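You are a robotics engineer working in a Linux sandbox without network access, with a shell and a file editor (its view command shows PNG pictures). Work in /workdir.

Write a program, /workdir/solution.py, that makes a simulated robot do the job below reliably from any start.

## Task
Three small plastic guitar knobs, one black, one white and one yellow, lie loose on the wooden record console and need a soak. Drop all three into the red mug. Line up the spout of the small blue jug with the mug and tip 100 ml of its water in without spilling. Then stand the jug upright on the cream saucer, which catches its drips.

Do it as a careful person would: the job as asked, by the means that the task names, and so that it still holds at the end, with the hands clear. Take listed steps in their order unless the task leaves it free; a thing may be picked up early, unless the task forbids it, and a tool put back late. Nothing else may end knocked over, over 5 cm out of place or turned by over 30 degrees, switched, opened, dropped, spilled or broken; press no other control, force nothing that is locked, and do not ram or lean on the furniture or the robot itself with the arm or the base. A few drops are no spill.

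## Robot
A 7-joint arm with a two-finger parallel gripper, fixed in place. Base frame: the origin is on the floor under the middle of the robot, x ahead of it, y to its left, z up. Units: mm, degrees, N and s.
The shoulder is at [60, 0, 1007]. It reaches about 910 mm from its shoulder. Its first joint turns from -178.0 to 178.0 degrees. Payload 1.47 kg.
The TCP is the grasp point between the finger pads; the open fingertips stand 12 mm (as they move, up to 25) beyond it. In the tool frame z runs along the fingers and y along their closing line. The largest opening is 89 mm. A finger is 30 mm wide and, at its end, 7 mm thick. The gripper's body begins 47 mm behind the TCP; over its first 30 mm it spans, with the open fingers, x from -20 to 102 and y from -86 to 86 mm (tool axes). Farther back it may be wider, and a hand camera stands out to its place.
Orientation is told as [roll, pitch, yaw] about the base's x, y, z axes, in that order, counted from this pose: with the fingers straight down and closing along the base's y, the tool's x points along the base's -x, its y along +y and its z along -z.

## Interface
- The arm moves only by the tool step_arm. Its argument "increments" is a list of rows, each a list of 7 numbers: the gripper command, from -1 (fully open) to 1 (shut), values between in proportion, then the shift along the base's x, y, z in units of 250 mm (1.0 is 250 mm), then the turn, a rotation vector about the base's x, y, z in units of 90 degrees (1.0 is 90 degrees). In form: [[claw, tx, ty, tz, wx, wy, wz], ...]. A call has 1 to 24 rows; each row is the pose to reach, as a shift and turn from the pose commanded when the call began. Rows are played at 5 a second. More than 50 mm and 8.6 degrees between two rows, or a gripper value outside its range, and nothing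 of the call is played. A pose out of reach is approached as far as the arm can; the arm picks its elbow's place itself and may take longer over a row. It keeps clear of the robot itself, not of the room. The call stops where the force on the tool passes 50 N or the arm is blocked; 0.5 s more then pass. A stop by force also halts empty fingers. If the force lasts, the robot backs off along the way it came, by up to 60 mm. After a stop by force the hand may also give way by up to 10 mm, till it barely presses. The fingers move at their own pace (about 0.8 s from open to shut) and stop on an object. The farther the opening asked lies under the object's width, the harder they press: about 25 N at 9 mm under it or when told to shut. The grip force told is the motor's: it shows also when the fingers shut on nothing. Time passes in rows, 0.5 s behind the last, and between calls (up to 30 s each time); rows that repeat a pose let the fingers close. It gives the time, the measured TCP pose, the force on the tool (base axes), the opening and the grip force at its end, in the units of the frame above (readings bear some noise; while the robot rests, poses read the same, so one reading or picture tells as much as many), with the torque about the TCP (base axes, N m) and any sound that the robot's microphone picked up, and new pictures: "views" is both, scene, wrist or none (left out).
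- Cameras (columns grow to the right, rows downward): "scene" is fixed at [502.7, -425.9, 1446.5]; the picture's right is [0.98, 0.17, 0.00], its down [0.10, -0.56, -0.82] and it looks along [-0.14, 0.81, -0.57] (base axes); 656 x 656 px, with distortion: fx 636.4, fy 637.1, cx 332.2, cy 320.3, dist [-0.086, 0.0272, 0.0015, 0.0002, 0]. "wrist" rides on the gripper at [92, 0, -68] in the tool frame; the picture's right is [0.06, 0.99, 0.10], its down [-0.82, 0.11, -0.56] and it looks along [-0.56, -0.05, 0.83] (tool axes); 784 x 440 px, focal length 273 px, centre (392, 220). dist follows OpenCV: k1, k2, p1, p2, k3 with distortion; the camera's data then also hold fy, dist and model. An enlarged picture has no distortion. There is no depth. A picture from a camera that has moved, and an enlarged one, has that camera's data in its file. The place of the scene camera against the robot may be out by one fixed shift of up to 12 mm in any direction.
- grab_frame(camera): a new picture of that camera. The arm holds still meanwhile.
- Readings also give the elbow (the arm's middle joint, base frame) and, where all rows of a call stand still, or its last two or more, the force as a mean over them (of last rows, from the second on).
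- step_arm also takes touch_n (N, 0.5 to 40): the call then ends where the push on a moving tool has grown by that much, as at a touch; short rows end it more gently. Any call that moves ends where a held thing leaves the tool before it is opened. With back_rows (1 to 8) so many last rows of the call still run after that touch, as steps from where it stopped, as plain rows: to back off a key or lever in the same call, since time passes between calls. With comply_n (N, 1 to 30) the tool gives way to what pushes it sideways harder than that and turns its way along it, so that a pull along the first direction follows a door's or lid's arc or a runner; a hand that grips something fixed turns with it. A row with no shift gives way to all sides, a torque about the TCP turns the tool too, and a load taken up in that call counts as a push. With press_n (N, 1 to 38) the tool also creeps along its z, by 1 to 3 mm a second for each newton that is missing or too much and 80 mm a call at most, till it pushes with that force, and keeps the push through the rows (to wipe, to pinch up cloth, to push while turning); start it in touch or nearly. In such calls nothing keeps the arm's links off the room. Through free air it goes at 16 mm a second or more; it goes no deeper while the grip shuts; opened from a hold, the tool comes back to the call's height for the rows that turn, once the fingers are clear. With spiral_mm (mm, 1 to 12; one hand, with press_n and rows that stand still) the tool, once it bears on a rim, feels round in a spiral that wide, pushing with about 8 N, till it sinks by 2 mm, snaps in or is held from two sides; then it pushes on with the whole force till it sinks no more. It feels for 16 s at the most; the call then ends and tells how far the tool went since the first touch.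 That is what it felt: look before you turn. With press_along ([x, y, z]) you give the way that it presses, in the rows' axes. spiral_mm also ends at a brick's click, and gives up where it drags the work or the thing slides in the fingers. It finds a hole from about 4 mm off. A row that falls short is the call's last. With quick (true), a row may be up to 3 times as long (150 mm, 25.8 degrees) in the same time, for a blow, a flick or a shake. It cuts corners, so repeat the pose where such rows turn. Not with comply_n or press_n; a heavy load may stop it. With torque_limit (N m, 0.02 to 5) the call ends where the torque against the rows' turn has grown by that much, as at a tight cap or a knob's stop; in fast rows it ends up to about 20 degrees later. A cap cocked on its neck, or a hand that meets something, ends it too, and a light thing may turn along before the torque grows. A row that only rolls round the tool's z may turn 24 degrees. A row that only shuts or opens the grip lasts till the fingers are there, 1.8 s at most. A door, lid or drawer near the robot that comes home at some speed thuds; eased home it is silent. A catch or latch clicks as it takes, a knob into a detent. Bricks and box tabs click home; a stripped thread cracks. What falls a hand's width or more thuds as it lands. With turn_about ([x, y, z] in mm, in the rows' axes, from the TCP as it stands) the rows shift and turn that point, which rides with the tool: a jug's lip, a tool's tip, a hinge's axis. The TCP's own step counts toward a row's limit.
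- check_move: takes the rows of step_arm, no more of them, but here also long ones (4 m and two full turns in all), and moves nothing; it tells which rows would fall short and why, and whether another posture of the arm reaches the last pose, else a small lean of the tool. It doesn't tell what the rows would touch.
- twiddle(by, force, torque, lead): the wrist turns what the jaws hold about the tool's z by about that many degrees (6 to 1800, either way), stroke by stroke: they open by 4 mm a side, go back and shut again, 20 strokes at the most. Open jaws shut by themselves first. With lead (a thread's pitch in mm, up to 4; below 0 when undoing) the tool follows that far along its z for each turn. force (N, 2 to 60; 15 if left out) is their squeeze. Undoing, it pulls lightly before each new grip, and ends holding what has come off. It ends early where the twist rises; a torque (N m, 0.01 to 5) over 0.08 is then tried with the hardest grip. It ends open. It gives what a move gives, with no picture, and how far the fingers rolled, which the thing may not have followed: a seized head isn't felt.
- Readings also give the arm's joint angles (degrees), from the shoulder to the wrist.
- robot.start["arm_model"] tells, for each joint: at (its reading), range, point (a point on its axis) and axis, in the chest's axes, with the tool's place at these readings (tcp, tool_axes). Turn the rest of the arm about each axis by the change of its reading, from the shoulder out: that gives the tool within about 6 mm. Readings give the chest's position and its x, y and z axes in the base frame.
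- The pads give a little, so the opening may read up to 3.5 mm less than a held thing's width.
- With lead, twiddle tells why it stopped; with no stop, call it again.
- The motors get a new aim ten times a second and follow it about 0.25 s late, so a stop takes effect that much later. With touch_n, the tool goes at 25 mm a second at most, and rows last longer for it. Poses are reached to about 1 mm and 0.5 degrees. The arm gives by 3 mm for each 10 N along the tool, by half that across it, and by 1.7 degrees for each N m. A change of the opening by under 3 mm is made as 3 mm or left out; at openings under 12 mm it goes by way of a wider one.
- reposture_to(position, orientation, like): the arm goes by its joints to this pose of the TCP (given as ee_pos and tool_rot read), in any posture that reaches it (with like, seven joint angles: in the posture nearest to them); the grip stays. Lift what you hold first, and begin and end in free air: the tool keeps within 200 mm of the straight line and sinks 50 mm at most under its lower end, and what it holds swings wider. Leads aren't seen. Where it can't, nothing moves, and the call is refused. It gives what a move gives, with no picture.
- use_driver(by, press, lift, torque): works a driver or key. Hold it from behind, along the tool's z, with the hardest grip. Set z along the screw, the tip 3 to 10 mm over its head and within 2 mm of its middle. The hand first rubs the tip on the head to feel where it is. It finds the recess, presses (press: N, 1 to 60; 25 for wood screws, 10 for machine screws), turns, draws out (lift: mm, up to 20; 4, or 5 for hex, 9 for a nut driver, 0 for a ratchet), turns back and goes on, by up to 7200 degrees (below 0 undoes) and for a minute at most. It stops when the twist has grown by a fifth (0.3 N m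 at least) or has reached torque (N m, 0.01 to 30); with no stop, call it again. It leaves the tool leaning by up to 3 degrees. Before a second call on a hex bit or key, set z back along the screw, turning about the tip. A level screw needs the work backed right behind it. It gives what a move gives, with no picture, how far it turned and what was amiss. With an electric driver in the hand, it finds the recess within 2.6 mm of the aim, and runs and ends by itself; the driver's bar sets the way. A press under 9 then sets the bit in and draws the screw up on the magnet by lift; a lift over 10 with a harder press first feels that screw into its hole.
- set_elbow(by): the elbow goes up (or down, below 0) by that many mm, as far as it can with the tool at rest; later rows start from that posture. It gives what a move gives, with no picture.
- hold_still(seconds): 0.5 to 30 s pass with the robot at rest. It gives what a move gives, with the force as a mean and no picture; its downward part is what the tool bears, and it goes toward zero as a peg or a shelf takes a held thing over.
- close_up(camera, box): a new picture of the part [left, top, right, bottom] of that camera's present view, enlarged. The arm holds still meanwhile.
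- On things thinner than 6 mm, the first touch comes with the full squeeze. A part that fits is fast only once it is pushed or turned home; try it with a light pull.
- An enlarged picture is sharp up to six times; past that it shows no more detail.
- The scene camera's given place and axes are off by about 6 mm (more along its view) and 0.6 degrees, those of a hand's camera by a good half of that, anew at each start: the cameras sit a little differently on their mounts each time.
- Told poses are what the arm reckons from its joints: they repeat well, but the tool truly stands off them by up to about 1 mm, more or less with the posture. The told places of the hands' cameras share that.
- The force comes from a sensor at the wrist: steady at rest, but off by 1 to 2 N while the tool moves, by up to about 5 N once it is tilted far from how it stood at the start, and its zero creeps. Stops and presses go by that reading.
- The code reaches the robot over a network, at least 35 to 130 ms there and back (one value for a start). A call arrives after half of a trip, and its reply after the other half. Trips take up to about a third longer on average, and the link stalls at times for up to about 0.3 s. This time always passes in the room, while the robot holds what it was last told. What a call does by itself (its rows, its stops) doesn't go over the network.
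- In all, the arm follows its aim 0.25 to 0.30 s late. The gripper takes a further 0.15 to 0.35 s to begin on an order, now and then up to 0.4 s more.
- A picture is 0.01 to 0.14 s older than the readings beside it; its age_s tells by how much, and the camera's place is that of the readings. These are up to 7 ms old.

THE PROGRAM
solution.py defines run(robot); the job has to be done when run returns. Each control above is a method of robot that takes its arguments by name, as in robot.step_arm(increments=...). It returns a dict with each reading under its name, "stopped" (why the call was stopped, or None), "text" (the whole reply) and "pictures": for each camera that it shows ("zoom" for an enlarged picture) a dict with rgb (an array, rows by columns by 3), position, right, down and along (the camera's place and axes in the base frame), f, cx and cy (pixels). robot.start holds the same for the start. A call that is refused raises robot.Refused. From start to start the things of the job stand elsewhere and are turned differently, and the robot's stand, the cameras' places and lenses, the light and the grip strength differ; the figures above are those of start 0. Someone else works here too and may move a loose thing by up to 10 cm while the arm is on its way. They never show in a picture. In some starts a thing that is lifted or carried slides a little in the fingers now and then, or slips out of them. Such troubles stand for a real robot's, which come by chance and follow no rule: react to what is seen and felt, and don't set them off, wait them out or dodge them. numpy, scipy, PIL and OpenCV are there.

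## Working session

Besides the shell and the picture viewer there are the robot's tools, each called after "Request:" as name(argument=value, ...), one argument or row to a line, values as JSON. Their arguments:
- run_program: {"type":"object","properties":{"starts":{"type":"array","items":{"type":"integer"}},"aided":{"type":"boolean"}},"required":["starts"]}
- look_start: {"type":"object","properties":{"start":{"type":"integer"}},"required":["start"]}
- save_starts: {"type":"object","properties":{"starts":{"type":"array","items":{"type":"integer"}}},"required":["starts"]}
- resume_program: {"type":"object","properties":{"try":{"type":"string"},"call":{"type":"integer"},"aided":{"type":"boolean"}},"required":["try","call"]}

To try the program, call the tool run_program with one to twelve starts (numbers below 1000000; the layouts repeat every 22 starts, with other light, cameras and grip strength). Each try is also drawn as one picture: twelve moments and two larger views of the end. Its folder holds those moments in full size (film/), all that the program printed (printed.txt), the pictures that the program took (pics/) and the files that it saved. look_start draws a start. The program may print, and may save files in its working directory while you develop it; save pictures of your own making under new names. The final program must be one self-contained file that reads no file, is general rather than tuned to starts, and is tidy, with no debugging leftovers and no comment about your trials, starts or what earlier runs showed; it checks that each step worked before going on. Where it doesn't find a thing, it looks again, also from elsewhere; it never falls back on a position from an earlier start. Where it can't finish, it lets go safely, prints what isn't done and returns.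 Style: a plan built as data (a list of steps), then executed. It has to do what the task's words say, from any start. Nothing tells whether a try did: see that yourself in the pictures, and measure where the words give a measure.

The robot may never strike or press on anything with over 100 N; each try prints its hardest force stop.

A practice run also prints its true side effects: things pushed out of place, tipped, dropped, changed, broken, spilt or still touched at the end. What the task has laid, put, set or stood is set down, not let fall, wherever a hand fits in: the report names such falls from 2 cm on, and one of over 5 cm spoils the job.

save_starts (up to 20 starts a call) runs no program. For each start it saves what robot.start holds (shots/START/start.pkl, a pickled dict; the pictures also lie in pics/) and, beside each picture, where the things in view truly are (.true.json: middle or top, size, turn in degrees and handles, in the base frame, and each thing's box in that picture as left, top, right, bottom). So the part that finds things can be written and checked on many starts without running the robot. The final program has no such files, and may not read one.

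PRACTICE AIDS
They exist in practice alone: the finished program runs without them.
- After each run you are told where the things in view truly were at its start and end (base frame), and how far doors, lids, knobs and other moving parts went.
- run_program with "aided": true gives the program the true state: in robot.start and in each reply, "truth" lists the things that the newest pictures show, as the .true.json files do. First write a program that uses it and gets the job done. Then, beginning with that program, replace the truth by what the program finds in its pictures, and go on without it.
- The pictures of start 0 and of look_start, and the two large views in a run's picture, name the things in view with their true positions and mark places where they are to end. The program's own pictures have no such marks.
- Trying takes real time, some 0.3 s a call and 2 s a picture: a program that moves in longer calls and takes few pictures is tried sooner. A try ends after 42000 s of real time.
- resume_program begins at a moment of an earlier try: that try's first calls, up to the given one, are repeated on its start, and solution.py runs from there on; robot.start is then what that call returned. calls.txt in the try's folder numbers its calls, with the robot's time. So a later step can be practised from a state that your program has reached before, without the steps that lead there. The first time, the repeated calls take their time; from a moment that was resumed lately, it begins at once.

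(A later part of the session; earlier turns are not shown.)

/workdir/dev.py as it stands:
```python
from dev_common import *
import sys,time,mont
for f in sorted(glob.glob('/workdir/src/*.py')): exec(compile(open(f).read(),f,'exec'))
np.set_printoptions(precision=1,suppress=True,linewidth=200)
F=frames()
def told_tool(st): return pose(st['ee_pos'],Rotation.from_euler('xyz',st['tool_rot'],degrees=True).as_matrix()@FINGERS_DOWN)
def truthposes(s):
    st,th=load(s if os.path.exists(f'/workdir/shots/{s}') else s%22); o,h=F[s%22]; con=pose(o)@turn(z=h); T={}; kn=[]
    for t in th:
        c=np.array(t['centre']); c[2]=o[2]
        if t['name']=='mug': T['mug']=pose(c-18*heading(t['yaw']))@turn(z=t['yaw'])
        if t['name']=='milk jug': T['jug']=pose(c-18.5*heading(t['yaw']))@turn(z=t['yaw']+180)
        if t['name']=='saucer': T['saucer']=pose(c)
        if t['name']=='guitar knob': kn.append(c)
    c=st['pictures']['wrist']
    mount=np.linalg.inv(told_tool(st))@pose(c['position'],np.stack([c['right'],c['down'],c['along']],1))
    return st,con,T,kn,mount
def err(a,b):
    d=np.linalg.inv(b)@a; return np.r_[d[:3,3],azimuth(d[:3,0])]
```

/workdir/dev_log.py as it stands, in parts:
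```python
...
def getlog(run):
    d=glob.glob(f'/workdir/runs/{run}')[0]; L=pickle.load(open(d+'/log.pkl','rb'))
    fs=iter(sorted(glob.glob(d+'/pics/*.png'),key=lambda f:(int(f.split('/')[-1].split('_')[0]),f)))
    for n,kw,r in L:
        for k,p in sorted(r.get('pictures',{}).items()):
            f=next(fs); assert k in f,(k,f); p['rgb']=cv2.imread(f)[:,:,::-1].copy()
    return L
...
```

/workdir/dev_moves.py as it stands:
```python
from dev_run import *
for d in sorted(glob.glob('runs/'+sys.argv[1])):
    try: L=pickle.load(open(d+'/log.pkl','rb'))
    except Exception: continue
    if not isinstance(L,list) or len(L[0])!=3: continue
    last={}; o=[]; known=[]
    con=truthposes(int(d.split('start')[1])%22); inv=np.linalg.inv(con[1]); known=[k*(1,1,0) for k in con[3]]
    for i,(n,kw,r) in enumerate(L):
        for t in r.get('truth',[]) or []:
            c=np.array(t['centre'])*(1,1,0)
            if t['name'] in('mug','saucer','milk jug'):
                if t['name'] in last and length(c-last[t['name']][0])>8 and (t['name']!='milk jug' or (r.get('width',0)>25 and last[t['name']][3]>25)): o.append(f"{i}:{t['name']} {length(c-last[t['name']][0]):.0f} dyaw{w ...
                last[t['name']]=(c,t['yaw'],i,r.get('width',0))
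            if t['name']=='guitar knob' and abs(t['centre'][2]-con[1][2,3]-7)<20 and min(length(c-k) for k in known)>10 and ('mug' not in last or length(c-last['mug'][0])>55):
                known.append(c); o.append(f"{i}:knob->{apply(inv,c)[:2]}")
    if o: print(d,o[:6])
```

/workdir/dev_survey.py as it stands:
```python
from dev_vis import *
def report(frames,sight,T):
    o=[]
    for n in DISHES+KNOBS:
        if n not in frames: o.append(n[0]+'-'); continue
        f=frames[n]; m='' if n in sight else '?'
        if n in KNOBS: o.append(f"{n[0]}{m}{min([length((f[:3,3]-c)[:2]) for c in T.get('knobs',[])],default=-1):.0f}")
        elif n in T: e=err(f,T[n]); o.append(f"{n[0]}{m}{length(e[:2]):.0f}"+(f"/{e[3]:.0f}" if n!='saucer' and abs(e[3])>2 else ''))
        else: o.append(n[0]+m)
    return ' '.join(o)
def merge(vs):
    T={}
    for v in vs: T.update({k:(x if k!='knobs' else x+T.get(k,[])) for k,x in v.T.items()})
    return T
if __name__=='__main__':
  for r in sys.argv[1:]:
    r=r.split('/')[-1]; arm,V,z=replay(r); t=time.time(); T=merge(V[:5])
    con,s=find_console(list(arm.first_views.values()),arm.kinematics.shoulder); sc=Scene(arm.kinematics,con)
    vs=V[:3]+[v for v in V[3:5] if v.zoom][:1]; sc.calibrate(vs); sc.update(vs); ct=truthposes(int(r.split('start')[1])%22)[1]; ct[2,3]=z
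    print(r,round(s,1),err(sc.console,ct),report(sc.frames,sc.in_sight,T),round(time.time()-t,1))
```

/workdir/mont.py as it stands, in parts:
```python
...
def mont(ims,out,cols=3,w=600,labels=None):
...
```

Request:
run_program(
  starts=[226,228,229,230,231,232,233,234],
  aided=true,
)

```text
start 226: the program ran to its end; ended at 166 s after 116 calls; force stops 0; side effects: none; picture: runs/031_start226/film.png
truly, at the start (base frame, mm): guitar knob middle [530.0, 143.0, 776.0], turned 36.0 degrees; mug middle [370.0, 332.0, 817.0], turned 90.0 degrees; guitar knob middle [487.0, 375.0, 776.0], turned 49.0 degrees; guitar knob middle [451.0, 228.0, 776.0], turned 142.0 degrees; milk jug middle [381.0, 159.0, 820.0], turned 26.0 degrees; saucer middle [615.0, 335.0, 780.0], turned -149.0 degrees; mixer phono fader middle [487.0, -13.0, 833.0], slid to 0.0 (shut 0.0, open 70.0); mixer tape fader middle [519.0, -54.0, 833.0], slid to 0.0 (shut 0.0, open 70.0); mixer synth fader middle [552.0, -94.0, 833.0], slid to 0.0 (shut 0.0, open 70.0); mixer drums fader middle [584.0, -135.0, 833.0], slid to 0.0 (shut 0.0, open 70.0); mixer phono mute button middle [570.0, 59.0, 828.0], slid to -0.0 (shut 0.0, open 3.0); mixer tape mute button middle [603.0, 18.0, 828.0], slid to -0.0 (shut 0.0, open 3.0); mixer mic fader middle [616.0, -176.0, 833.0], slid to 0.0 (shut 0.0, open 70.0); mixer synth mute button middle [635.0, -22.0, 828.0], slid to -0.0 (shut 0.0, open 3.0); mixer phono pan knob middle [607.0, 81.0, 835.0], turned to 135.0 degrees (shut 0.0, open 270.0); mixer tape pan knob middle [639.0, 41.0, 835.0], turned to 135.0 degrees (shut 0.0, open 270.0)
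truly, at the end (base frame, mm): mug middle [370.0, 332.0, 817.0], turned 90.0 degrees; milk jug middle [622.0, 318.0, 826.0], turned -70.0 degrees; saucer middle [615.0, 335.0, 780.0], turned -149.0 degrees; record washer felt lips middle [314.0, 462.0, 932.0], slid to -0.0 (shut 0.0, open 4.0); record washer suction arm middle [359.0, 497.0, 939.0], turned to 0.0 degrees (shut 0.0, open 50.0); mixer phono mute button middle [570.0, 59.0, 828.0], slid to -0.0 (shut 0.0, open 3.0); mixer phono pan knob middle [607.0, 81.0, 835.0], turned to 135.0 degrees (shut 0.0, open 270.0); mixer phono fader middle [487.0, -13.0, 833.0], slid to 0.0 (shut 0.0, open 70.0); mixer phono tone knob middle [641.0, 109.0, 835.0], turned to 135.0 degrees (shut 0.0, open 270.0); mixer phono gain knob middle [676.0, 136.0, 835.0], turned to 135.0 degrees (shut 0.0, open 270.0); mixer tape mute button middle [603.0, 18.0, 828.0], slid to -0.0 (shut 0.0, open 3.0); record washer platter middle [192.0, 601.0, 912.0], turned to -0.0 degrees (shut 0.0, open 360.0); mixer tape pan knob middle [639.0, 41.0, 835.0], turned to 135.0 degrees (shut 0.0, open 270.0); mixer tape fader middle [519.0, -54.0, 833.0], slid to 0.0 (shut 0.0, open 70.0); record washer middle [204.0, 585.0, 876.0], turned -52.0 degrees; mixer tape tone knob middle [673.0, 68.0, 835.0], turned to 135.0 degrees (shut 0.0, open 270.0)
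truly, parts that move: mixer phono fader slides from 0 (shut) to 70 (open) mm: 0 at the start, 0 to 0 on the way, 0 at the end; mixer tape fader slides from 0 (shut) to 70 (open) mm: 0 at the start, 0 to 0 on the way, 0 at the end; mixer synth fader slides from 0 (shut) to 70 (open) mm: 0 at the start, 0 to 0 on the way, 0 at the end; mixer drums fader slides from 0 (shut) to 70 (open) mm: 0 at the start, 0 to 0 on the way, 0 at the end; mixer phono mute button slides from 0 (shut) to 3 (open) mm: -0 at the start, -0 to -0 on the way, -0 at the end; mixer tape mute button slides from 0 (shut) to 3 (open) mm: -0 at the start, -0 to -0 on the way, -0 at the end; mixer mic fader slides from 0 (shut) to 70 (open) mm: 0 at the start, 0 to 0 on the way, 0 at the end; mixer synth mute button slides from 0 (shut) to 3 (open) mm: -0 at the start, -0 to -0 on the way, -0 at the end
The jug held 138 ml; 104 ml were poured.
calls 117 cpu 15

start 228: the program ran to its end; ended at 214 s after 136 calls; force stops 0; side effects: none; picture: runs/031_start228/film.png
truly, at the start (base frame, mm): guitar knob middle [233.0, -596.0, 770.0], turned -54.0 degrees; mug middle [385.0, -386.0, 811.0], turned -19.0 degrees; guitar knob middle [353.0, -240.0, 770.0], turned 59.0 degrees; guitar knob middle [158.0, -426.0, 770.0], turned -1.0 degrees; milk jug middle [182.0, -522.0, 813.0], turned 155.0 degrees; saucer middle [442.0, -627.0, 773.0], turned 31.0 degrees; record washer felt lips middle [515.0, -339.0, 926.0], slid to -0.0 (shut 0.0, open 4.0); record washer platter middle [648.0, -210.0, 906.0], turned to -0.0 degrees (shut 0.0, open 360.0); record washer vacuum switch middle [502.0, -71.0, 829.0], turned to -0.0 degrees (shut 0.0, open 50.0); record washer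 suction arm middle [553.0, -382.0, 933.0], turned to 0.0 degrees (shut 0.0, open 50.0); record washer pump button middle [563.0, -35.0, 836.0], slid to -0.0 (shut 0.0, open 3.0); record washer middle [633.0, -223.0, 869.0], turned -139.0 degrees; record washer motor switch middle [607.0, 21.0, 829.0], turned to -0.0 degrees (shut 0.0, open 50.0)
truly, at the end (base frame, mm): mug middle [385.0, -386.0, 811.0], turned -19.0 degrees; milk jug middle [425.0, -621.0, 820.0], turned 160.0 degrees; saucer middle [442.0, -627.0, 773.0], turned 31.0 degrees; record washer felt lips middle [515.0, -339.0, 926.0], slid to -0.0 (shut 0.0, open 4.0); record washer suction arm middle [553.0, -382.0, 933.0], turned to 0.0 degrees (shut 0.0, open 50.0); mixer phono fader middle [49.0, -534.0, 826.0], slid to 0.0 (shut 0.0, open 70.0); mixer phono mute button middle [125.0, -613.0, 822.0], slid to -0.0 (shut 0.0, open 3.0); mixer phono pan knob middle [149.0, -649.0, 828.0], turned to 135.0 degrees (shut 0.0, open 270.0); mixer phono tone knob middle [177.0, -682.0, 828.0], turned to 135.0 degrees (shut 0.0, open 270.0); mixer tape mute button middle [86.0, -648.0, 822.0], slid to -0.0 (shut 0.0, open 3.0); mixer tape fader middle [10.0, -568.0, 826.0], slid to 0.0 (shut 0.0, open 70.0); mixer phono gain knob middle [206.0, -715.0, 828.0], turned to 135.0 degrees (shut 0.0, open 270.0); mixer tape pan knob middle [109.0, -683.0, 828.0], turned to 135.0 degrees (shut 0.0, open 270.0); mixer tape tone knob middle [138.0, -716.0, 828.0], turned to 135.0 degrees (shut 0.0, open 270.0); mixer tape gain knob middle [167.0, -749.0, 828.0], turned to 135.0 degrees (shut 0.0, open 270.0); mixer synth mute button middle [46.0, -682.0, 822.0], slid to -0.0 (shut 0.0, open 3.0)
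truly, parts that move: record washer felt lips slides from 0 (shut) to 4 (open) mm: -0 at the start, -0 to -0 on the way, -0 at the end; record washer platter turns from 0 (shut) to 360 (open) degrees: -0 at the start, -0 to -0 on the way, -0 at the end; record washer vacuum switch turns from 0 (shut) to 50 (open) degrees: -0 at the start, -0 to -0 on the way, -0 at the end; record washer suction arm turns from 0 (shut) to 50 (open) degrees: 0 at the start, 0 to 0 on the way, 0 at the end; record washer pump button slides from 0 (shut) to 3 (open) mm: -0 at the start, -0 to -0 on the way, -0 at the end; record washer motor switch turns from 0 (shut) to 50 (open) degrees: -0 at the start, -0 to -0 on the way, -0 at the end; mixer phono mute button slides from 0 (shut) to 3 (open) mm: -0 at the start, -0 to -0 on the way, -0 at the end; mixer phono fader slides from 0 (shut) to 70 (open) mm: 0 at the start, 0 to 0 on the way, 0 at the end
Trying to drop the black knob into the mug: the arm stopped: the held thing left the tool; the commanded pose is now the measured one.
The jug held 127 ml; 102 ml were poured.
calls 137 cpu 19

start 229: the program ran to its end; ended at 190 s after 125 calls; force stops 0; side effects: none; picture: runs/031_start229/film.png
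truly, at the start (base frame, mm): guitar knob middle [256.0, 246.0, 768.0], turned 62.0 degrees; mug middle [284.0, 449.0, 809.0], turned -55.0 degrees; guitar knob middle [402.0, 497.0, 768.0], turned -151.0 degrees; guitar knob middle [200.0, 376.0, 768.0], turned 15.0 degrees; milk jug middle [381.0, 184.0, 812.0], turned -75.0 degrees; saucer middle [469.0, 327.0, 772.0], turned 19.0 degrees; mixer phono pan knob middle [570.0, 230.0, 827.0], turned to 135.0 degrees (shut 0.0, open 270.0); mixer phono mute button middle [538.0, 202.0, 820.0], slid to -0.0 (shut 0.0, open 3.0); mixer phono tone knob middle [600.0, 262.0, 827.0], turned to 135.0 degrees (shut 0.0, open 270.0); mixer phono fader middle [467.0, 118.0, 825.0], slid to 0.0 (shut 0.0, open 70.0); mixer tape mute button middle [576.0, 167.0, 820.0], slid to -0.0 (shut 0.0, open 3.0); mixer tape pan knob middle [608.0, 194.0, 827.0], turned to 135.0 degrees (shut 0.0, open 270.0); mixer phono gain knob middle [630.0, 294.0, 827.0], turned to 135.0 degrees (shut 0.0, open 270.0); mixer tape tone knob middle [638.0, 227.0, 827.0], turned to 135.0 degrees (shut 0.0, open 270.0); mixer tape fader middle [505.0, 83.0, 825.0], slid to 0.0 (shut 0.0, open 70.0); mixer synth mute button middle [614.0, 132.0, 820.0], slid to -0.0 (shut 0.0, open 3.0)
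truly, at the end (base frame, mm): mug middle [284.0, 449.0, 809.0], turned -55.0 degrees; milk jug middle [486.0, 321.0, 818.0], turned -19.0 degrees; saucer middle [469.0, 327.0, 772.0], turned 19.0 degrees; record washer felt lips middle [223.0, 561.0, 924.0], slid to -0.0 (shut 0.0, open 4.0); mixer phono mute button middle [538.0, 202.0, 820.0], slid to -0.0 (shut 0.0, open 3.0); record washer suction arm middle [261.0, 602.0, 931.0], turned to 0.0 degrees (shut 0.0, open 50.0); mixer phono fader middle [467.0, 118.0, 825.0], slid to 0.0 (shut 0.0, open 70.0); mixer phono pan knob middle [570.0, 230.0, 827.0], turned to 135.0 degrees (shut 0.0, open 270.0); mixer phono tone knob middle [600.0, 262.0, 827.0], turned to 135.0 degrees (shut 0.0, open 270.0); mixer phono gain knob middle [630.0, 294.0, 827.0], turned to 135.0 degrees (shut 0.0, open 270.0); mixer tape pan knob middle [608.0, 194.0, 827.0], turned to 135.0 degrees (shut 0.0, open 270.0); mixer tape tone knob middle [638.0, 227.0, 827.0], turned to 135.0 degrees (shut 0.0, open 270.0); mixer tape gain knob middle [668.0, 259.0, 827.0], turned to 135.0 degrees (shut 0.0, open 270.0); mixer synth pan knob middle [647.0, 159.0, 827.0], turned to 135.0 degrees (shut 0.0, open 270.0); mixer synth tone knob middle [677.0, 191.0, 827.0], turned to 135.0 degrees (shut 0.0, open 270.0); mixer synth gain knob middle [706.0, 223.0, 827.0], turned to 135.0 degrees (shut 0.0, open 270.0)
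truly, parts that move: mixer phono pan knob turns from 0 (shut) to 270 (open) degrees: 135 at the start, 135 to 135 on the way, 135 at the end; mixer phono mute button slides from 0 (shut) to 3 (open) mm: -0 at the start, -0 to -0 on the way, -0 at the end; mixer phono tone knob turns from 0 (shut) to 270 (open) degrees: 135 at the start, 135 to 135 on the way, 135 at the end; mixer phono fader slides from 0 (shut) to 70 (open) mm: 0 at the start, 0 to 0 on the way, 0 at the end; mixer tape mute button slides from 0 (shut) to 3 (open) mm: -0 at the start, -0 to -0 on the way, -0 at the end; mixer tape pan knob turns from 0 (shut) to 270 (open) degrees: 135 at the start, 135 to 135 on the way, 135 at the end; mixer phono gain knob turns from 0 (shut) to 270 (open) degrees: 135 at the start, 135 to 135 on the way, 135 at the end; mixer tape tone knob turns from 0 (shut) to 270 (open) degrees: 135 at the start, 135 to 135 on the way, 135 at the end
Trying to drop the black knob into the mug: the black knob isn't between the fingers.
The jug held 140 ml; 104 ml were poured.
calls 126 cpu 18

start 230: the program ran to its end; ended at 193 s after 123 calls; force stops 0; side effects: none; picture: runs/031_start230/film.png
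truly, at the start (base frame, mm): guitar knob middle [351.0, -503.0, 771.0], turned -95.0 degrees; mug middle [272.0, -610.0, 812.0], turned 45.0 degrees; guitar knob middle [109.0, -631.0, 771.0], turned 102.0 degrees; guitar knob middle [214.0, -483.0, 771.0], turned 152.0 degrees; milk jug middle [82.0, -523.0, 814.0], turned 174.0 degrees; saucer middle [214.0, -778.0, 774.0], turned -78.0 degrees; record washer felt lips middle [412.0, -578.0, 927.0], slid to -0.0 (shut 0.0, open 4.0); record washer suction arm middle [416.0, -635.0, 934.0], turned to 0.0 degrees (shut 0.0, open 50.0); record washer vacuum switch middle [560.0, -355.0, 830.0], turned to -0.0 degrees (shut 0.0, open 50.0)
truly, at the end (base frame, mm): mug middle [272.0, -610.0, 812.0], turned 45.0 degrees; milk jug middle [209.0, -754.0, 821.0], turned 114.0 degrees; saucer middle [214.0, -778.0, 774.0], turned -78.0 degrees; record washer felt lips middle [412.0, -578.0, 927.0], slid to -0.0 (shut 0.0, open 4.0); record washer suction arm middle [416.0, -635.0, 934.0], turned to 0.0 degrees (shut 0.0, open 50.0); mixer phono mute button middle [-65.0, -566.0, 823.0], slid to -0.0 (shut 0.0, open 3.0); mixer phono pan knob middle [-67.0, -608.0, 829.0], turned to 135.0 degrees (shut 0.0, open 270.0); mixer phono fader middle [-79.0, -457.0, 827.0], slid to 0.0 (shut 0.0, open 70.0); mixer phono tone knob middle [-64.0, -652.0, 829.0], turned to 135.0 degrees (shut 0.0, open 270.0); mixer phono gain knob middle [-61.0, -696.0, 829.0], turned to 135.0 degrees (shut 0.0, open 270.0); mixer tape mute button middle [-117.0, -570.0, 823.0], slid to -0.0 (shut 0.0, open 3.0); mixer tape pan knob middle [-119.0, -612.0, 829.0], turned to 135.0 degrees (shut 0.0, open 270.0); mixer tape fader middle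 [-131.0, -460.0, 827.0], slid to 0.0 (shut 0.0, open 70.0); mixer tape tone knob middle [-116.0, -656.0, 829.0], turned to 135.0 degrees (shut 0.0, open 270.0); mixer tape gain knob middle [-112.0, -700.0, 829.0], turned to 135.0 degrees (shut 0.0, open 270.0); mixer synth mute button middle [-169.0, -574.0, 823.0], slid to -0.0 (shut 0.0, open 3.0)
truly, parts that move: record washer felt lips slides from 0 (shut) to 4 (open) mm: -0 at the start, -0 to -0 on the way, -0 at the end; record washer suction arm turns from 0 (shut) to 50 (open) degrees: 0 at the start, 0 to 0 on the way, 0 at the end; record washer vacuum switch turns from 0 (shut) to 50 (open) degrees: -0 at the start, -0 to -0 on the way, -0 at the end; mixer phono mute button slides from 0 (shut) to 3 (open) mm: -0 at the start, -0 to -0 on the way, -0 at the end; mixer phono fader slides from 0 (shut) to 70 (open) mm: 0 at the start, 0 to 0 on the way, 0 at the end; mixer phono pan knob turns from 0 (shut) to 270 (open) degrees: 135 at the start, 135 to 135 on the way, 135 at the end; mixer phono tone knob turns from 0 (shut) to 270 (open) degrees: 135 at the start, 135 to 135 on the way, 135 at the end; mixer phono gain knob turns from 0 (shut) to 270 (open) degrees: 135 at the start, 135 to 135 on the way, 135 at the end
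The jug held 145 ml; 104 ml were poured.
calls 124 cpu 20

start 231: the program ran to its end; ended at 190 s after 124 calls; force stops 0; side effects: none; picture: runs/031_start231/film.png
truly, at the start (base frame, mm): guitar knob middle [145.0, 386.0, 772.0], turned 21.0 degrees; mug middle [451.0, 610.0, 812.0], turned 95.0 degrees; guitar knob middle [473.0, 270.0, 772.0], turned -173.0 degrees; guitar knob middle [191.0, 291.0, 772.0], turned -125.0 degrees; milk jug middle [383.0, 222.0, 815.0], turned 68.0 degrees; saucer middle [545.0, 462.0, 775.0], turned -40.0 degrees; record washer felt lips middle [197.0, 554.0, 927.0], slid to -0.0 (shut 0.0, open 4.0); record washer suction arm middle [236.0, 596.0, 934.0], turned to 0.0 degrees (shut 0.0, open 50.0); disc case middle [316.0, 731.0, 1347.0], turned -43.0 degrees; mixer phono pan knob middle [546.0, 224.0, 830.0], turned to 135.0 degrees (shut 0.0, open 270.0); mixer phono tone knob middle [576.0, 256.0, 830.0], turned to 135.0 degrees (shut 0.0, open 270.0); mixer phono mute button middle [514.0, 196.0, 823.0], slid to -0.0 (shut 0.0, open 3.0); disc case middle [309.0, 741.0, 1347.0], turned -43.0 degrees; disc case middle [297.0, 746.0, 1347.0], turned -43.0 degrees; mixer phono gain knob middle [606.0, 288.0, 830.0], turned to 135.0 degrees (shut 0.0, open 270.0); disc case middle [288.0, 753.0, 1347.0], turned -43.0 degrees
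truly, at the end (base frame, mm): mug middle [451.0, 610.0, 812.0], turned 95.0 degrees; milk jug middle [564.0, 459.0, 821.0], turned -10.0 degrees; saucer middle [545.0, 462.0, 775.0], turned -40.0 degrees; record washer felt lips middle [197.0, 554.0, 927.0], slid to -0.0 (shut 0.0, open 4.0); record washer suction arm middle [236.0, 596.0, 934.0], turned to 0.0 degrees (shut 0.0, open 50.0); mixer phono mute button middle [514.0, 196.0, 823.0], slid to -0.0 (shut 0.0, open 3.0); mixer phono fader middle [443.0, 112.0, 828.0], slid to 0.0 (shut 0.0, open 70.0); mixer phono pan knob middle [546.0, 224.0, 830.0], turned to 135.0 degrees (shut 0.0, open 270.0); mixer phono tone knob middle [576.0, 256.0, 830.0], turned to 135.0 degrees (shut 0.0, open 270.0); mixer phono gain knob middle [606.0, 288.0, 830.0], turned to 135.0 degrees (shut 0.0, open 270.0); mixer tape mute button middle [552.0, 161.0, 823.0], slid to -0.0 (shut 0.0, open 3.0); mixer tape fader middle [481.0, 77.0, 828.0], slid to 0.0 (shut 0.0, open 70.0); mixer tape pan knob middle [584.0, 188.0, 830.0], turned to 135.0 degrees (shut 0.0, open 270.0); mixer tape tone knob middle [614.0, 221.0, 830.0], turned to 135.0 degrees (shut 0.0, open 270.0); mixer tape gain knob middle [644.0, 253.0, 830.0], turned to 135.0 degrees (shut 0.0, open 270.0); record washer platter middle [55.0, 672.0, 907.0], turned to -0.0 degrees (shut 0.0, open 360.0)
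truly, parts that move: record washer felt lips slides from 0 (shut) to 4 (open) mm: -0 at the start, -0 to -0 on the way, -0 at the end; record washer suction arm turns from 0 (shut) to 50 (open) degrees: 0 at the start, 0 to 0 on the way, 0 at the end; mixer phono pan knob turns from 0 (shut) to 270 (open) degrees: 135 at the start, 135 to 135 on the way, 135 at the end; mixer phono tone knob turns from 0 (shut) to 270 (open) degrees: 135 at the start, 135 to 135 on the way, 135 at the end; mixer phono mute button slides from 0 (shut) to 3 (open) mm: -0 at the start, -0 to -0 on the way, -0 at the end; mixer phono gain knob turns from 0 (shut) to 270 (open) degrees: 135 at the start, 135 to 135 on the way, 135 at the end; mixer phono fader slides from 0 (shut) to 70 (open) mm: 0 at the start, 0 to 0 on the way, 0 at the end; mixer tape mute button slides from 0 (shut) to 3 (open) mm: -0 at the start, -0 to -0 on the way, -0 at the end
The jug held 148 ml; 102 ml were poured.
calls 125 cpu 17

start 232: the program ran to its end; ended at 188 s after 117 calls; force stops 0; side effects: none; picture: runs/031_start232/film.png
truly, at the start (base frame, mm): guitar knob middle [285.0, 407.0, 769.0], turned 120.0 degrees; mug middle [348.0, 521.0, 809.0], turned -70.0 degrees; guitar knob middle [470.0, 319.0, 769.0], turned -24.0 degrees; guitar knob middle [203.0, 257.0, 769.0], turned -161.0 degrees; milk jug middle [326.0, 225.0, 812.0], turned 60.0 degrees; saucer middle [570.0, 517.0, 772.0], turned -30.0 degrees; record washer felt lips middle [218.0, 522.0, 924.0], slid to -0.0 (shut 0.0, open 4.0); record washer suction arm middle [254.0, 566.0, 931.0], turned to 0.0 degrees (shut 0.0, open 50.0); mixer phono pan knob middle [580.0, 208.0, 827.0], turned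 to 135.0 degrees (shut 0.0, open 270.0); mixer phono tone knob middle [609.0, 242.0, 827.0], turned to 135.0 degrees (shut 0.0, open 270.0); mixer phono mute button middle [550.0, 179.0, 820.0], slid to -0.0 (shut 0.0, open 3.0); mixer phono gain knob middle [637.0, 275.0, 827.0], turned to 135.0 degrees (shut 0.0, open 270.0); mixer phono fader middle [482.0, 92.0, 825.0], slid to 0.0 (shut 0.0, open 70.0); mixer tape pan knob middle [620.0, 175.0, 827.0], turned to 135.0 degrees (shut 0.0, open 270.0); mixer tape tone knob middle [649.0, 208.0, 827.0], turned to 135.0 degrees (shut 0.0, open 270.0); mixer tape mute button middle [589.0, 146.0, 820.0], slid to -0.0 (shut 0.0, open 3.0)
truly, at the end (base frame, mm): mug middle [348.0, 521.0, 809.0], turned -70.0 degrees; milk jug middle [552.0, 522.0, 818.0], turned 168.0 degrees; saucer middle [570.0, 517.0, 772.0], turned -30.0 degrees; record washer felt lips middle [218.0, 522.0, 924.0], slid to -0.0 (shut 0.0, open 4.0); record washer suction arm middle [254.0, 566.0, 931.0], turned to 0.0 degrees (shut 0.0, open 50.0); mixer phono mute button middle [550.0, 179.0, 820.0], slid to -0.0 (shut 0.0, open 3.0); mixer phono fader middle [482.0, 92.0, 825.0], slid to 0.0 (shut 0.0, open 70.0); mixer phono pan knob middle [580.0, 208.0, 827.0], turned to 135.0 degrees (shut 0.0, open 270.0); mixer phono tone knob middle [609.0, 242.0, 827.0], turned to 135.0 degrees (shut 0.0, open 270.0); mixer phono gain knob middle [637.0, 275.0, 827.0], turned to 135.0 degrees (shut 0.0, open 270.0); mixer tape mute button middle [589.0, 146.0, 820.0], slid to -0.0 (shut 0.0, open 3.0); mixer tape fader middle [522.0, 58.0, 825.0], slid to 0.0 (shut 0.0, open 70.0); mixer tape pan knob middle [620.0, 175.0, 827.0], turned to 135.0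 degrees (shut 0.0, open 270.0); record washer platter middle [70.0, 634.0, 904.0], turned to -0.0 degrees (shut 0.0, open 360.0); mixer tape tone knob middle [649.0, 208.0, 827.0], turned to 135.0 degrees (shut 0.0, open 270.0); record washer middle [85.0, 621.0, 868.0], turned -40.0 degrees
truly, parts that move: record washer felt lips slides from 0 (shut) to 4 (open) mm: -0 at the start, -0 to -0 on the way, -0 at the end; record washer suction arm turns from 0 (shut) to 50 (open) degrees: 0 at the start, 0 to 0 on the way, 0 at the end; mixer phono pan knob turns from 0 (shut) to 270 (open) degrees: 135 at the start, 135 to 135 on the way, 135 at the end; mixer phono tone knob turns from 0 (shut) to 270 (open) degrees: 135 at the start, 135 to 135 on the way, 135 at the end; mixer phono mute button slides from 0 (shut) to 3 (open) mm: -0 at the start, -0 to -0 on the way, -0 at the end; mixer phono gain knob turns from 0 (shut) to 270 (open) degrees: 135 at the start, 135 to 135 on the way, 135 at the end; mixer phono fader slides from 0 (shut) to 70 (open) mm: 0 at the start, 0 to 0 on the way, 0 at the end; mixer tape pan knob turns from 0 (shut) to 270 (open) degrees: 135 at the start, 135 to 135 on the way, 135 at the end
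The jug held 145 ml; 106 ml were poured.
calls 118 cpu 16

start 233: the program ran to its end; ended at 185 s after 116 calls; force stops 0; side effects: none; picture: runs/031_start233/film.png
truly, at the start (base frame, mm): guitar knob middle [425.0, 390.0, 763.0], turned 164.0 degrees; mug middle [632.0, 381.0, 804.0], turned 97.0 degrees; guitar knob middle [372.0, 405.0, 763.0], turned -139.0 degrees; guitar knob middle [341.0, 338.0, 763.0], turned -140.0 degrees; milk jug middle [373.0, 211.0, 806.0], turned 138.0 degrees; saucer middle [625.0, 208.0, 766.0], turned -40.0 degrees; mixer phono fader middle [392.0, 6.0, 819.0], slid to 0.0 (shut 0.0, open 70.0); mixer tape fader middle [394.0, -46.0, 819.0], slid to 0.0 (shut 0.0, open 70.0); mixer phono mute button middle [502.0, 15.0, 814.0], slid to -0.0 (shut 0.0, open 3.0); mixer synth fader middle [396.0, -98.0, 819.0], slid to 0.0 (shut 0.0, open 70.0); mixer tape mute button middle [504.0, -37.0, 814.0], slid to -0.0 (shut 0.0, open 3.0); mixer phono pan knob middle [544.0, 11.0, 821.0], turned to 135.0 degrees (shut 0.0, open 270.0); mixer tape pan knob middle [546.0, -41.0, 821.0], turned to 135.0 degrees (shut 0.0, open 270.0); mixer synth mute button middle [506.0, -89.0, 814.0], slid to -0.0 (shut 0.0, open 3.0); mixer drums fader middle [398.0, -150.0, 819.0], slid to 0.0 (shut 0.0, open 70.0); mixer phono tone knob middle [588.0, 13.0, 821.0], turned to 135.0 degrees (shut 0.0, open 270.0)
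truly, at the end (base frame, mm): mug middle [632.0, 381.0, 804.0], turned 97.0 degrees; milk jug middle [641.0, 199.0, 812.0], turned -29.0 degrees; saucer middle [625.0, 208.0, 766.0], turned -40.0 degrees; record washer felt lips middle [532.0, 491.0, 919.0], slid to -0.0 (shut 0.0, open 4.0); record washer suction arm middle [589.0, 493.0, 925.0], turned to 0.0 degrees (shut 0.0, open 50.0); mixer phono fader middle [392.0, 6.0, 819.0], slid to 0.0 (shut 0.0, open 70.0); mixer phono mute button middle [502.0, 15.0, 814.0], slid to -0.0 (shut 0.0, open 3.0); mixer phono pan knob middle [544.0, 11.0, 821.0], turned to 135.0 degrees (shut 0.0, open 270.0); mixer phono tone knob middle [588.0, 13.0, 821.0], turned to 135.0 degrees (shut 0.0, open 270.0); mixer tape fader middle [394.0, -46.0, 819.0], slid to 0.0 (shut 0.0, open 70.0); mixer tape mute button middle [504.0, -37.0, 814.0], slid to -0.0 (shut 0.0, open 3.0); mixer phono gain knob middle [632.0, 15.0, 821.0], turned to 135.0 degrees (shut 0.0, open 270.0); mixer tape pan knob middle [546.0, -41.0, 821.0], turned to 135.0 degrees (shut 0.0, open 270.0); mixer tape tone knob middle [590.0, -39.0, 821.0], turned to 135.0 degrees (shut 0.0, open 270.0); mixer synth fader middle [396.0, -98.0, 819.0], slid to 0.0 (shut 0.0, open 70.0); mixer synth mute button middle [506.0, -89.0, 814.0], slid to -0.0 (shut 0.0, open 3.0)
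truly, parts that move: mixer phono fader slides from 0 (shut) to 70 (open) mm: 0 at the start, 0 to 0 on the way, 0 at the end; mixer tape fader slides from 0 (shut) to 70 (open) mm: 0 at the start, 0 to 0 on the way, 0 at the end; mixer phono mute button slides from 0 (shut) to 3 (open) mm: -0 at the start, -0 to -0 on the way, -0 at the end; mixer synth fader slides from 0 (shut) to 70 (open) mm: 0 at the start, 0 to 0 on the way, 0 at the end; mixer tape mute button slides from 0 (shut) to 3 (open) mm: -0 at the start, -0 to -0 on the way, -0 at the end; mixer phono pan knob turns from 0 (shut) to 270 (open) degrees: 135 at the start, 135 to 135 on the way, 135 at the end; mixer tape pan knob turns from 0 (shut) to 270 (open) degrees: 135 at the start, 135 to 135 on the way, 135 at the end; mixer synth mute button slides from 0 (shut) to 3 (open) mm: -0 at the start, -0 to -0 on the way, -0 at the end
The jug held 126 ml; 102 ml were poured.
calls 117 cpu 15

start 234: the program ran to its end; ended at 207 s after 133 calls; force stops 0; side effects: none; picture: runs/031_start234/film.png
truly, at the start (base frame, mm): guitar knob middle [335.0, 354.0, 773.0], turned 97.0 degrees; mug middle [424.0, 591.0, 814.0], turned -34.0 degrees; guitar knob middle [326.0, 559.0, 773.0], turned 108.0 degrees; guitar knob middle [230.0, 380.0, 773.0], turned 20.0 degrees; milk jug middle [403.0, 267.0, 816.0], turned -23.0 degrees; saucer middle [596.0, 488.0, 776.0], turned -133.0 degrees; record washer felt lips middle [241.0, 580.0, 929.0], slid to -0.0 (shut 0.0, open 4.0); record washer suction arm middle [279.0, 624.0, 936.0], turned to 0.0 degrees (shut 0.0, open 50.0); record washer platter middle [95.0, 694.0, 909.0], turned to -0.0 degrees (shut 0.0, open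 360.0); disc case middle [354.0, 761.0, 1349.0], turned -41.0 degrees; disc case middle [348.0, 772.0, 1349.0], turned -41.0 degrees; disc case middle [335.0, 775.0, 1349.0], turned -41.0 degrees; disc case middle [325.0, 782.0, 1349.0], turned -41.0 degrees; record washer vacuum switch middle [-21.0, 529.0, 832.0], turned to -0.0 degrees (shut 0.0, open 50.0); disc case middle [311.0, 802.0, 1349.0], turned -41.0 degrees; record washer middle [110.0, 681.0, 872.0], turned -41.0 degrees
truly, at the end (base frame, mm): mug middle [424.0, 591.0, 814.0], turned -34.0 degrees; milk jug middle [599.0, 470.0, 822.0], turned -79.0 degrees; saucer middle [596.0, 488.0, 776.0], turned -133.0 degrees; record washer felt lips middle [241.0, 580.0, 929.0], slid to -0.0 (shut 0.0, open 4.0); record washer suction arm middle [279.0, 624.0, 936.0], turned to 0.0 degrees (shut 0.0, open 50.0); mixer phono mute button middle [569.0, 233.0, 825.0], slid to -0.0 (shut 0.0, open 3.0); mixer phono fader middle [501.0, 147.0, 829.0], slid to 0.0 (shut 0.0, open 70.0); mixer phono pan knob middle [600.0, 262.0, 831.0], turned to 135.0 degrees (shut 0.0, open 270.0); mixer phono tone knob middle [629.0, 295.0, 831.0], turned to 135.0 degrees (shut 0.0, open 270.0); mixer phono gain knob middle [658.0, 328.0, 831.0], turned to 135.0 degrees (shut 0.0, open 270.0); mixer tape mute button middle [608.0, 199.0, 825.0], slid to -0.0 (shut 0.0, open 3.0); mixer tape fader middle [540.0, 113.0, 829.0], slid to 0.0 (shut 0.0, open 70.0); mixer tape pan knob middle [640.0, 227.0, 831.0], turned to 135.0 degrees (shut 0.0, open 270.0); mixer tape tone knob middle [668.0, 261.0, 831.0], turned to 135.0 degrees (shut 0.0, open 270.0); mixer tape gain knob middle [697.0, 294.0, 831.0], turned to 135.0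 degrees (shut 0.0, open 270.0); record washer platter middle [95.0, 694.0, 909.0], turned to -0.0 degrees (shut 0.0, open 360.0)
truly, parts that move: record washer felt lips slides from 0 (shut) to 4 (open) mm: -0 at the start, -0 to -0 on the way, -0 at the end; record washer suction arm turns from 0 (shut) to 50 (open) degrees: 0 at the start, 0 to 0 on the way, 0 at the end; record washer platter turns from 0 (shut) to 360 (open) degrees: -0 at the start, -0 to -0 on the way, -0 at the end; record washer vacuum switch turns from 0 (shut) to 50 (open) degrees: -0 at the start, -0 to -0 on the way, -0 at the end; mixer phono mute button slides from 0 (shut) to 3 (open) mm: -0 at the start, -0 to -0 on the way, -0 at the end; mixer phono fader slides from 0 (shut) to 70 (open) mm: 0 at the start, 0 to 0 on the way, 0 at the end; mixer phono pan knob turns from 0 (shut) to 270 (open) degrees: 135 at the start, 135 to 135 on the way, 135 at the end; mixer phono tone knob turns from 0 (shut) to 270 (open) degrees: 135 at the start, 135 to 135 on the way, 135 at the end
The jug held 134 ml; 102 ml were poured.
calls 134 cpu 18
```

```bash
cd /workdir && python dev_run.py '031*' | sed -E 's/[0-9]+:(H[0-9.]+\/[0-9]+ e[0-3] s0\.[4-9][0-9]|water[0-9.]+) ?//g'; python dev_moves.py '031*'; cat v/moved.txt
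```

```text
runs/031_start226
8:m-,j10/6,b-,w-,y- 79:carry[ 1. 84.] 98:carry[ 1.6 33. ] 
runs/031_start228
7:m4,j4,s5,b-,w-,y- 11:m1/54 15:m1/54 
22 repost 0 41.9 [354.7, -439.3, 929.7] [1.7, -1.6, 142.4] 0.0 [1.1, 1.5, 0.4] the held thing left the tool; the commanded pose is now the  100:carry[ 0.9 40. ] 119:carry[  1.7 102. ] 
runs/031_start229
7:m4/2,j9,s5,b-,w-,y- 90:carry[ 0.9 96. ] 100:m?2,s?2 108:carry[ 1.7 48. ] 
runs/031_start230
7:m8/2,s5,b-,w-,y- 30:m1/113 34:m1/115 79:m1/-3 87:carry[ 0.8 16. ] 106:carry[ 2.6 85. ] 
runs/031_start231
7:b-,w-,y- 20:y6 23:y6 33:m?1,y6 43:y6 47:m1/-3 53:m2/-3,y4 61:m1/6 68:m1/-4 79:m?1/-4 88:carry[ 1.1 96. ] 95:H45.1/45 e1 s0.36 106:carry[ 1.6 51. ] 
runs/031_start232
7:b-,w-,y- 79:carry[  1. 112.] 98:carry[  1.9 105. ] 108:j6 
runs/031_start233
7:b-,w-,y- 11:m?1 20:y4 30:m?0 39:y4 49:s?0 81:carry[ 1.1 84. ] 99:carry[ 1.6 45. ] 
runs/031_start234
7:j8,s7,b-,w-,y- 80:carry[  1. 108.] 99:carry[ 1.8 36. ] 103:carry[ 0.1 51. ] 107:carry[ 1.7 30. ] 111:carry[ 0.1 21. ] 115:carry[ 1.6 30. ] 
runs/031_start228 ['22:knob->[162.3 244.6]', '23:knob->[127.7 213.6]']
runs/031_start229 ['12:knob->[ 12.2 250.4]', '13:knob->[ 26.4 252.7]']
0 m4 m4 m4 j4 j4 j4 s3 s3 s3
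1 m4 m3 m3 j3 j3 j3 s3 s3 s3
2 m4 m3 m4 j3 j3 j3 s3 s3 s3
3 m99[380. 375.]r788 m4 m4 j3 j3 j3 s4 s3 s3
4 m3 m3 m3 j3 j3 j3 s3 s3 s3
5 m4 m4 m4 j4 j4 j4 s3 s3 s3
6 m3 m3 m3 j3 j3 j3 s3 s3 s3
7 m3 m3 m3 j3 j3 j3 s3 s3 s3
8 m3 m3 m3 j3 j3 j3 s3 s4 s3
9 m3 m3 m3 j3 j3 j3 s3 s3 s3
10 m4 m4 m4 j4 j4 j4 s4 s5 s5
11 m99[399. 400.]r767 m3 m4 j3 j3 j3 s3 s3 s3
12 m3 m4 m3 j3 j4 j3 s3 s3 s3
13 m3 m3 m3 j3 j3 j3 s3 s3 s3
14 m3 m3 m3 j3 j3 j3 s4 s3 s3
15 m3 m3 m4 j3 j3 j3 s4 s4 s3
16 m3 m3 m3 j3 j3 j3 s3 s3 s3
17 m3 m3 m3 j3 j3 j3 s3 s3 s3
18 m3 m3 m3 j3 j3 j3 s3 s3 s3
19 m3 m3 m3 j3 j3 j3 s3 s3 s3
20 m5 m5 m4 j4 j4 j4 s4 s4 s4
21 m4 m4 m3 j4 j4 j4 s3 s4 s3
```

View /workdir/runs/031_start228/film.png

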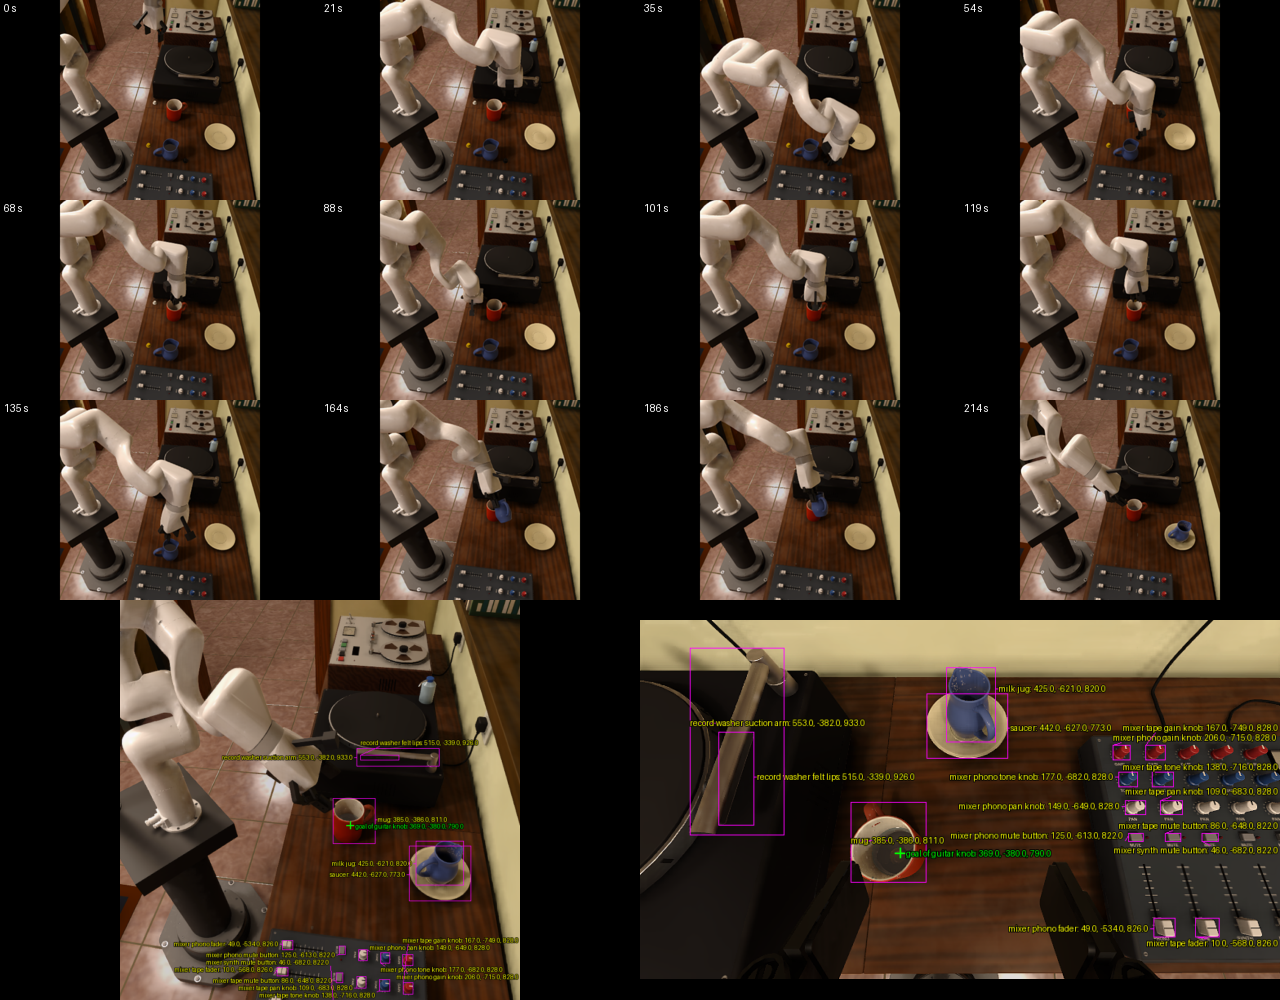

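```bash
cd /workdir && python dev_run.py 031_start234 98 120 | cut -c1-260; python - <<'EOF'
from dev_log import *
ims=[];lab=[]
for run,idx in (('031_start234',[100,101]),('031_start230',[29,30]),('031_start231',[19,20])):
    L=getlog(run)
    for i in idx: ims.append(list(L[i][2]['pictures'].values())[0]['rgb'][:,:,::-1].copy()); lab.append(run[-3:]+':'+str(i))
mont.mont(ims[::2]+ims[1::2],'/workdir/v/m.jpg',3,560,lab[::2]+lab[1::2])
EOF
```

```text
runs/031_start234

98 step_a 22 164.3 [570.7, 451.9, 911.5] [-2.4, -3.4, 153.2] 8.4 [-0.5, -0.5, -3.1] 99:H0.2/0 e0 s0.55 99:carry[ 1.8 36. ] 101:s1 
102 step_a 22 170.8 [354.6, 327.7, 1017.8] [-2.3, -3.7, -156.5] 8.4 [-0.4, -0.8, -3.3] 103:H0.3/0 e1 s0.68 103:carry[ 0.1 51. ] 105:m1,s1 
106 step_a 22 176.5 [562.0, 456.6, 911.1] [-2.2, -4.0, 133.0] 8.1 [-0.4, -0.6, -3.5] 107:H4.1/4 e1 s0.61 107:carry[ 1.7 30. ] 109:s1 
110 step_a 22 182.8 [319.8, 344.3, 1019.8] [-3.1, 0.0, 102.8] 8.1 [-0.2, -0.1, -3.0] 111:H0.4/0 e1 s0.67 111:carry[ 0.1 21. ] 113:m1,s1 
114 step_a 22 188.4 [562.2, 457.1, 914.4] [-3.4, -0.3, 132.7] 8.1 [-0.4, -0.9, -2.9] 115:H0.8/0 e1 s0.60 115:carry[ 1.6 30. ] 117:s1 
118 step_a 5 190.5 [570.6, 464.8, 889.9] [-3.0, 0.3, 132.8] 8.1 [0.1, 0.1, -3.0] 
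119 step_a 12 193.3 [576.3, 469.6, 872.8] [-3.0, 0.3, 132.8] 8.1 [0.0, -0.2, -2.2] stopped in row 11: the force on the tool changed by as much 
```

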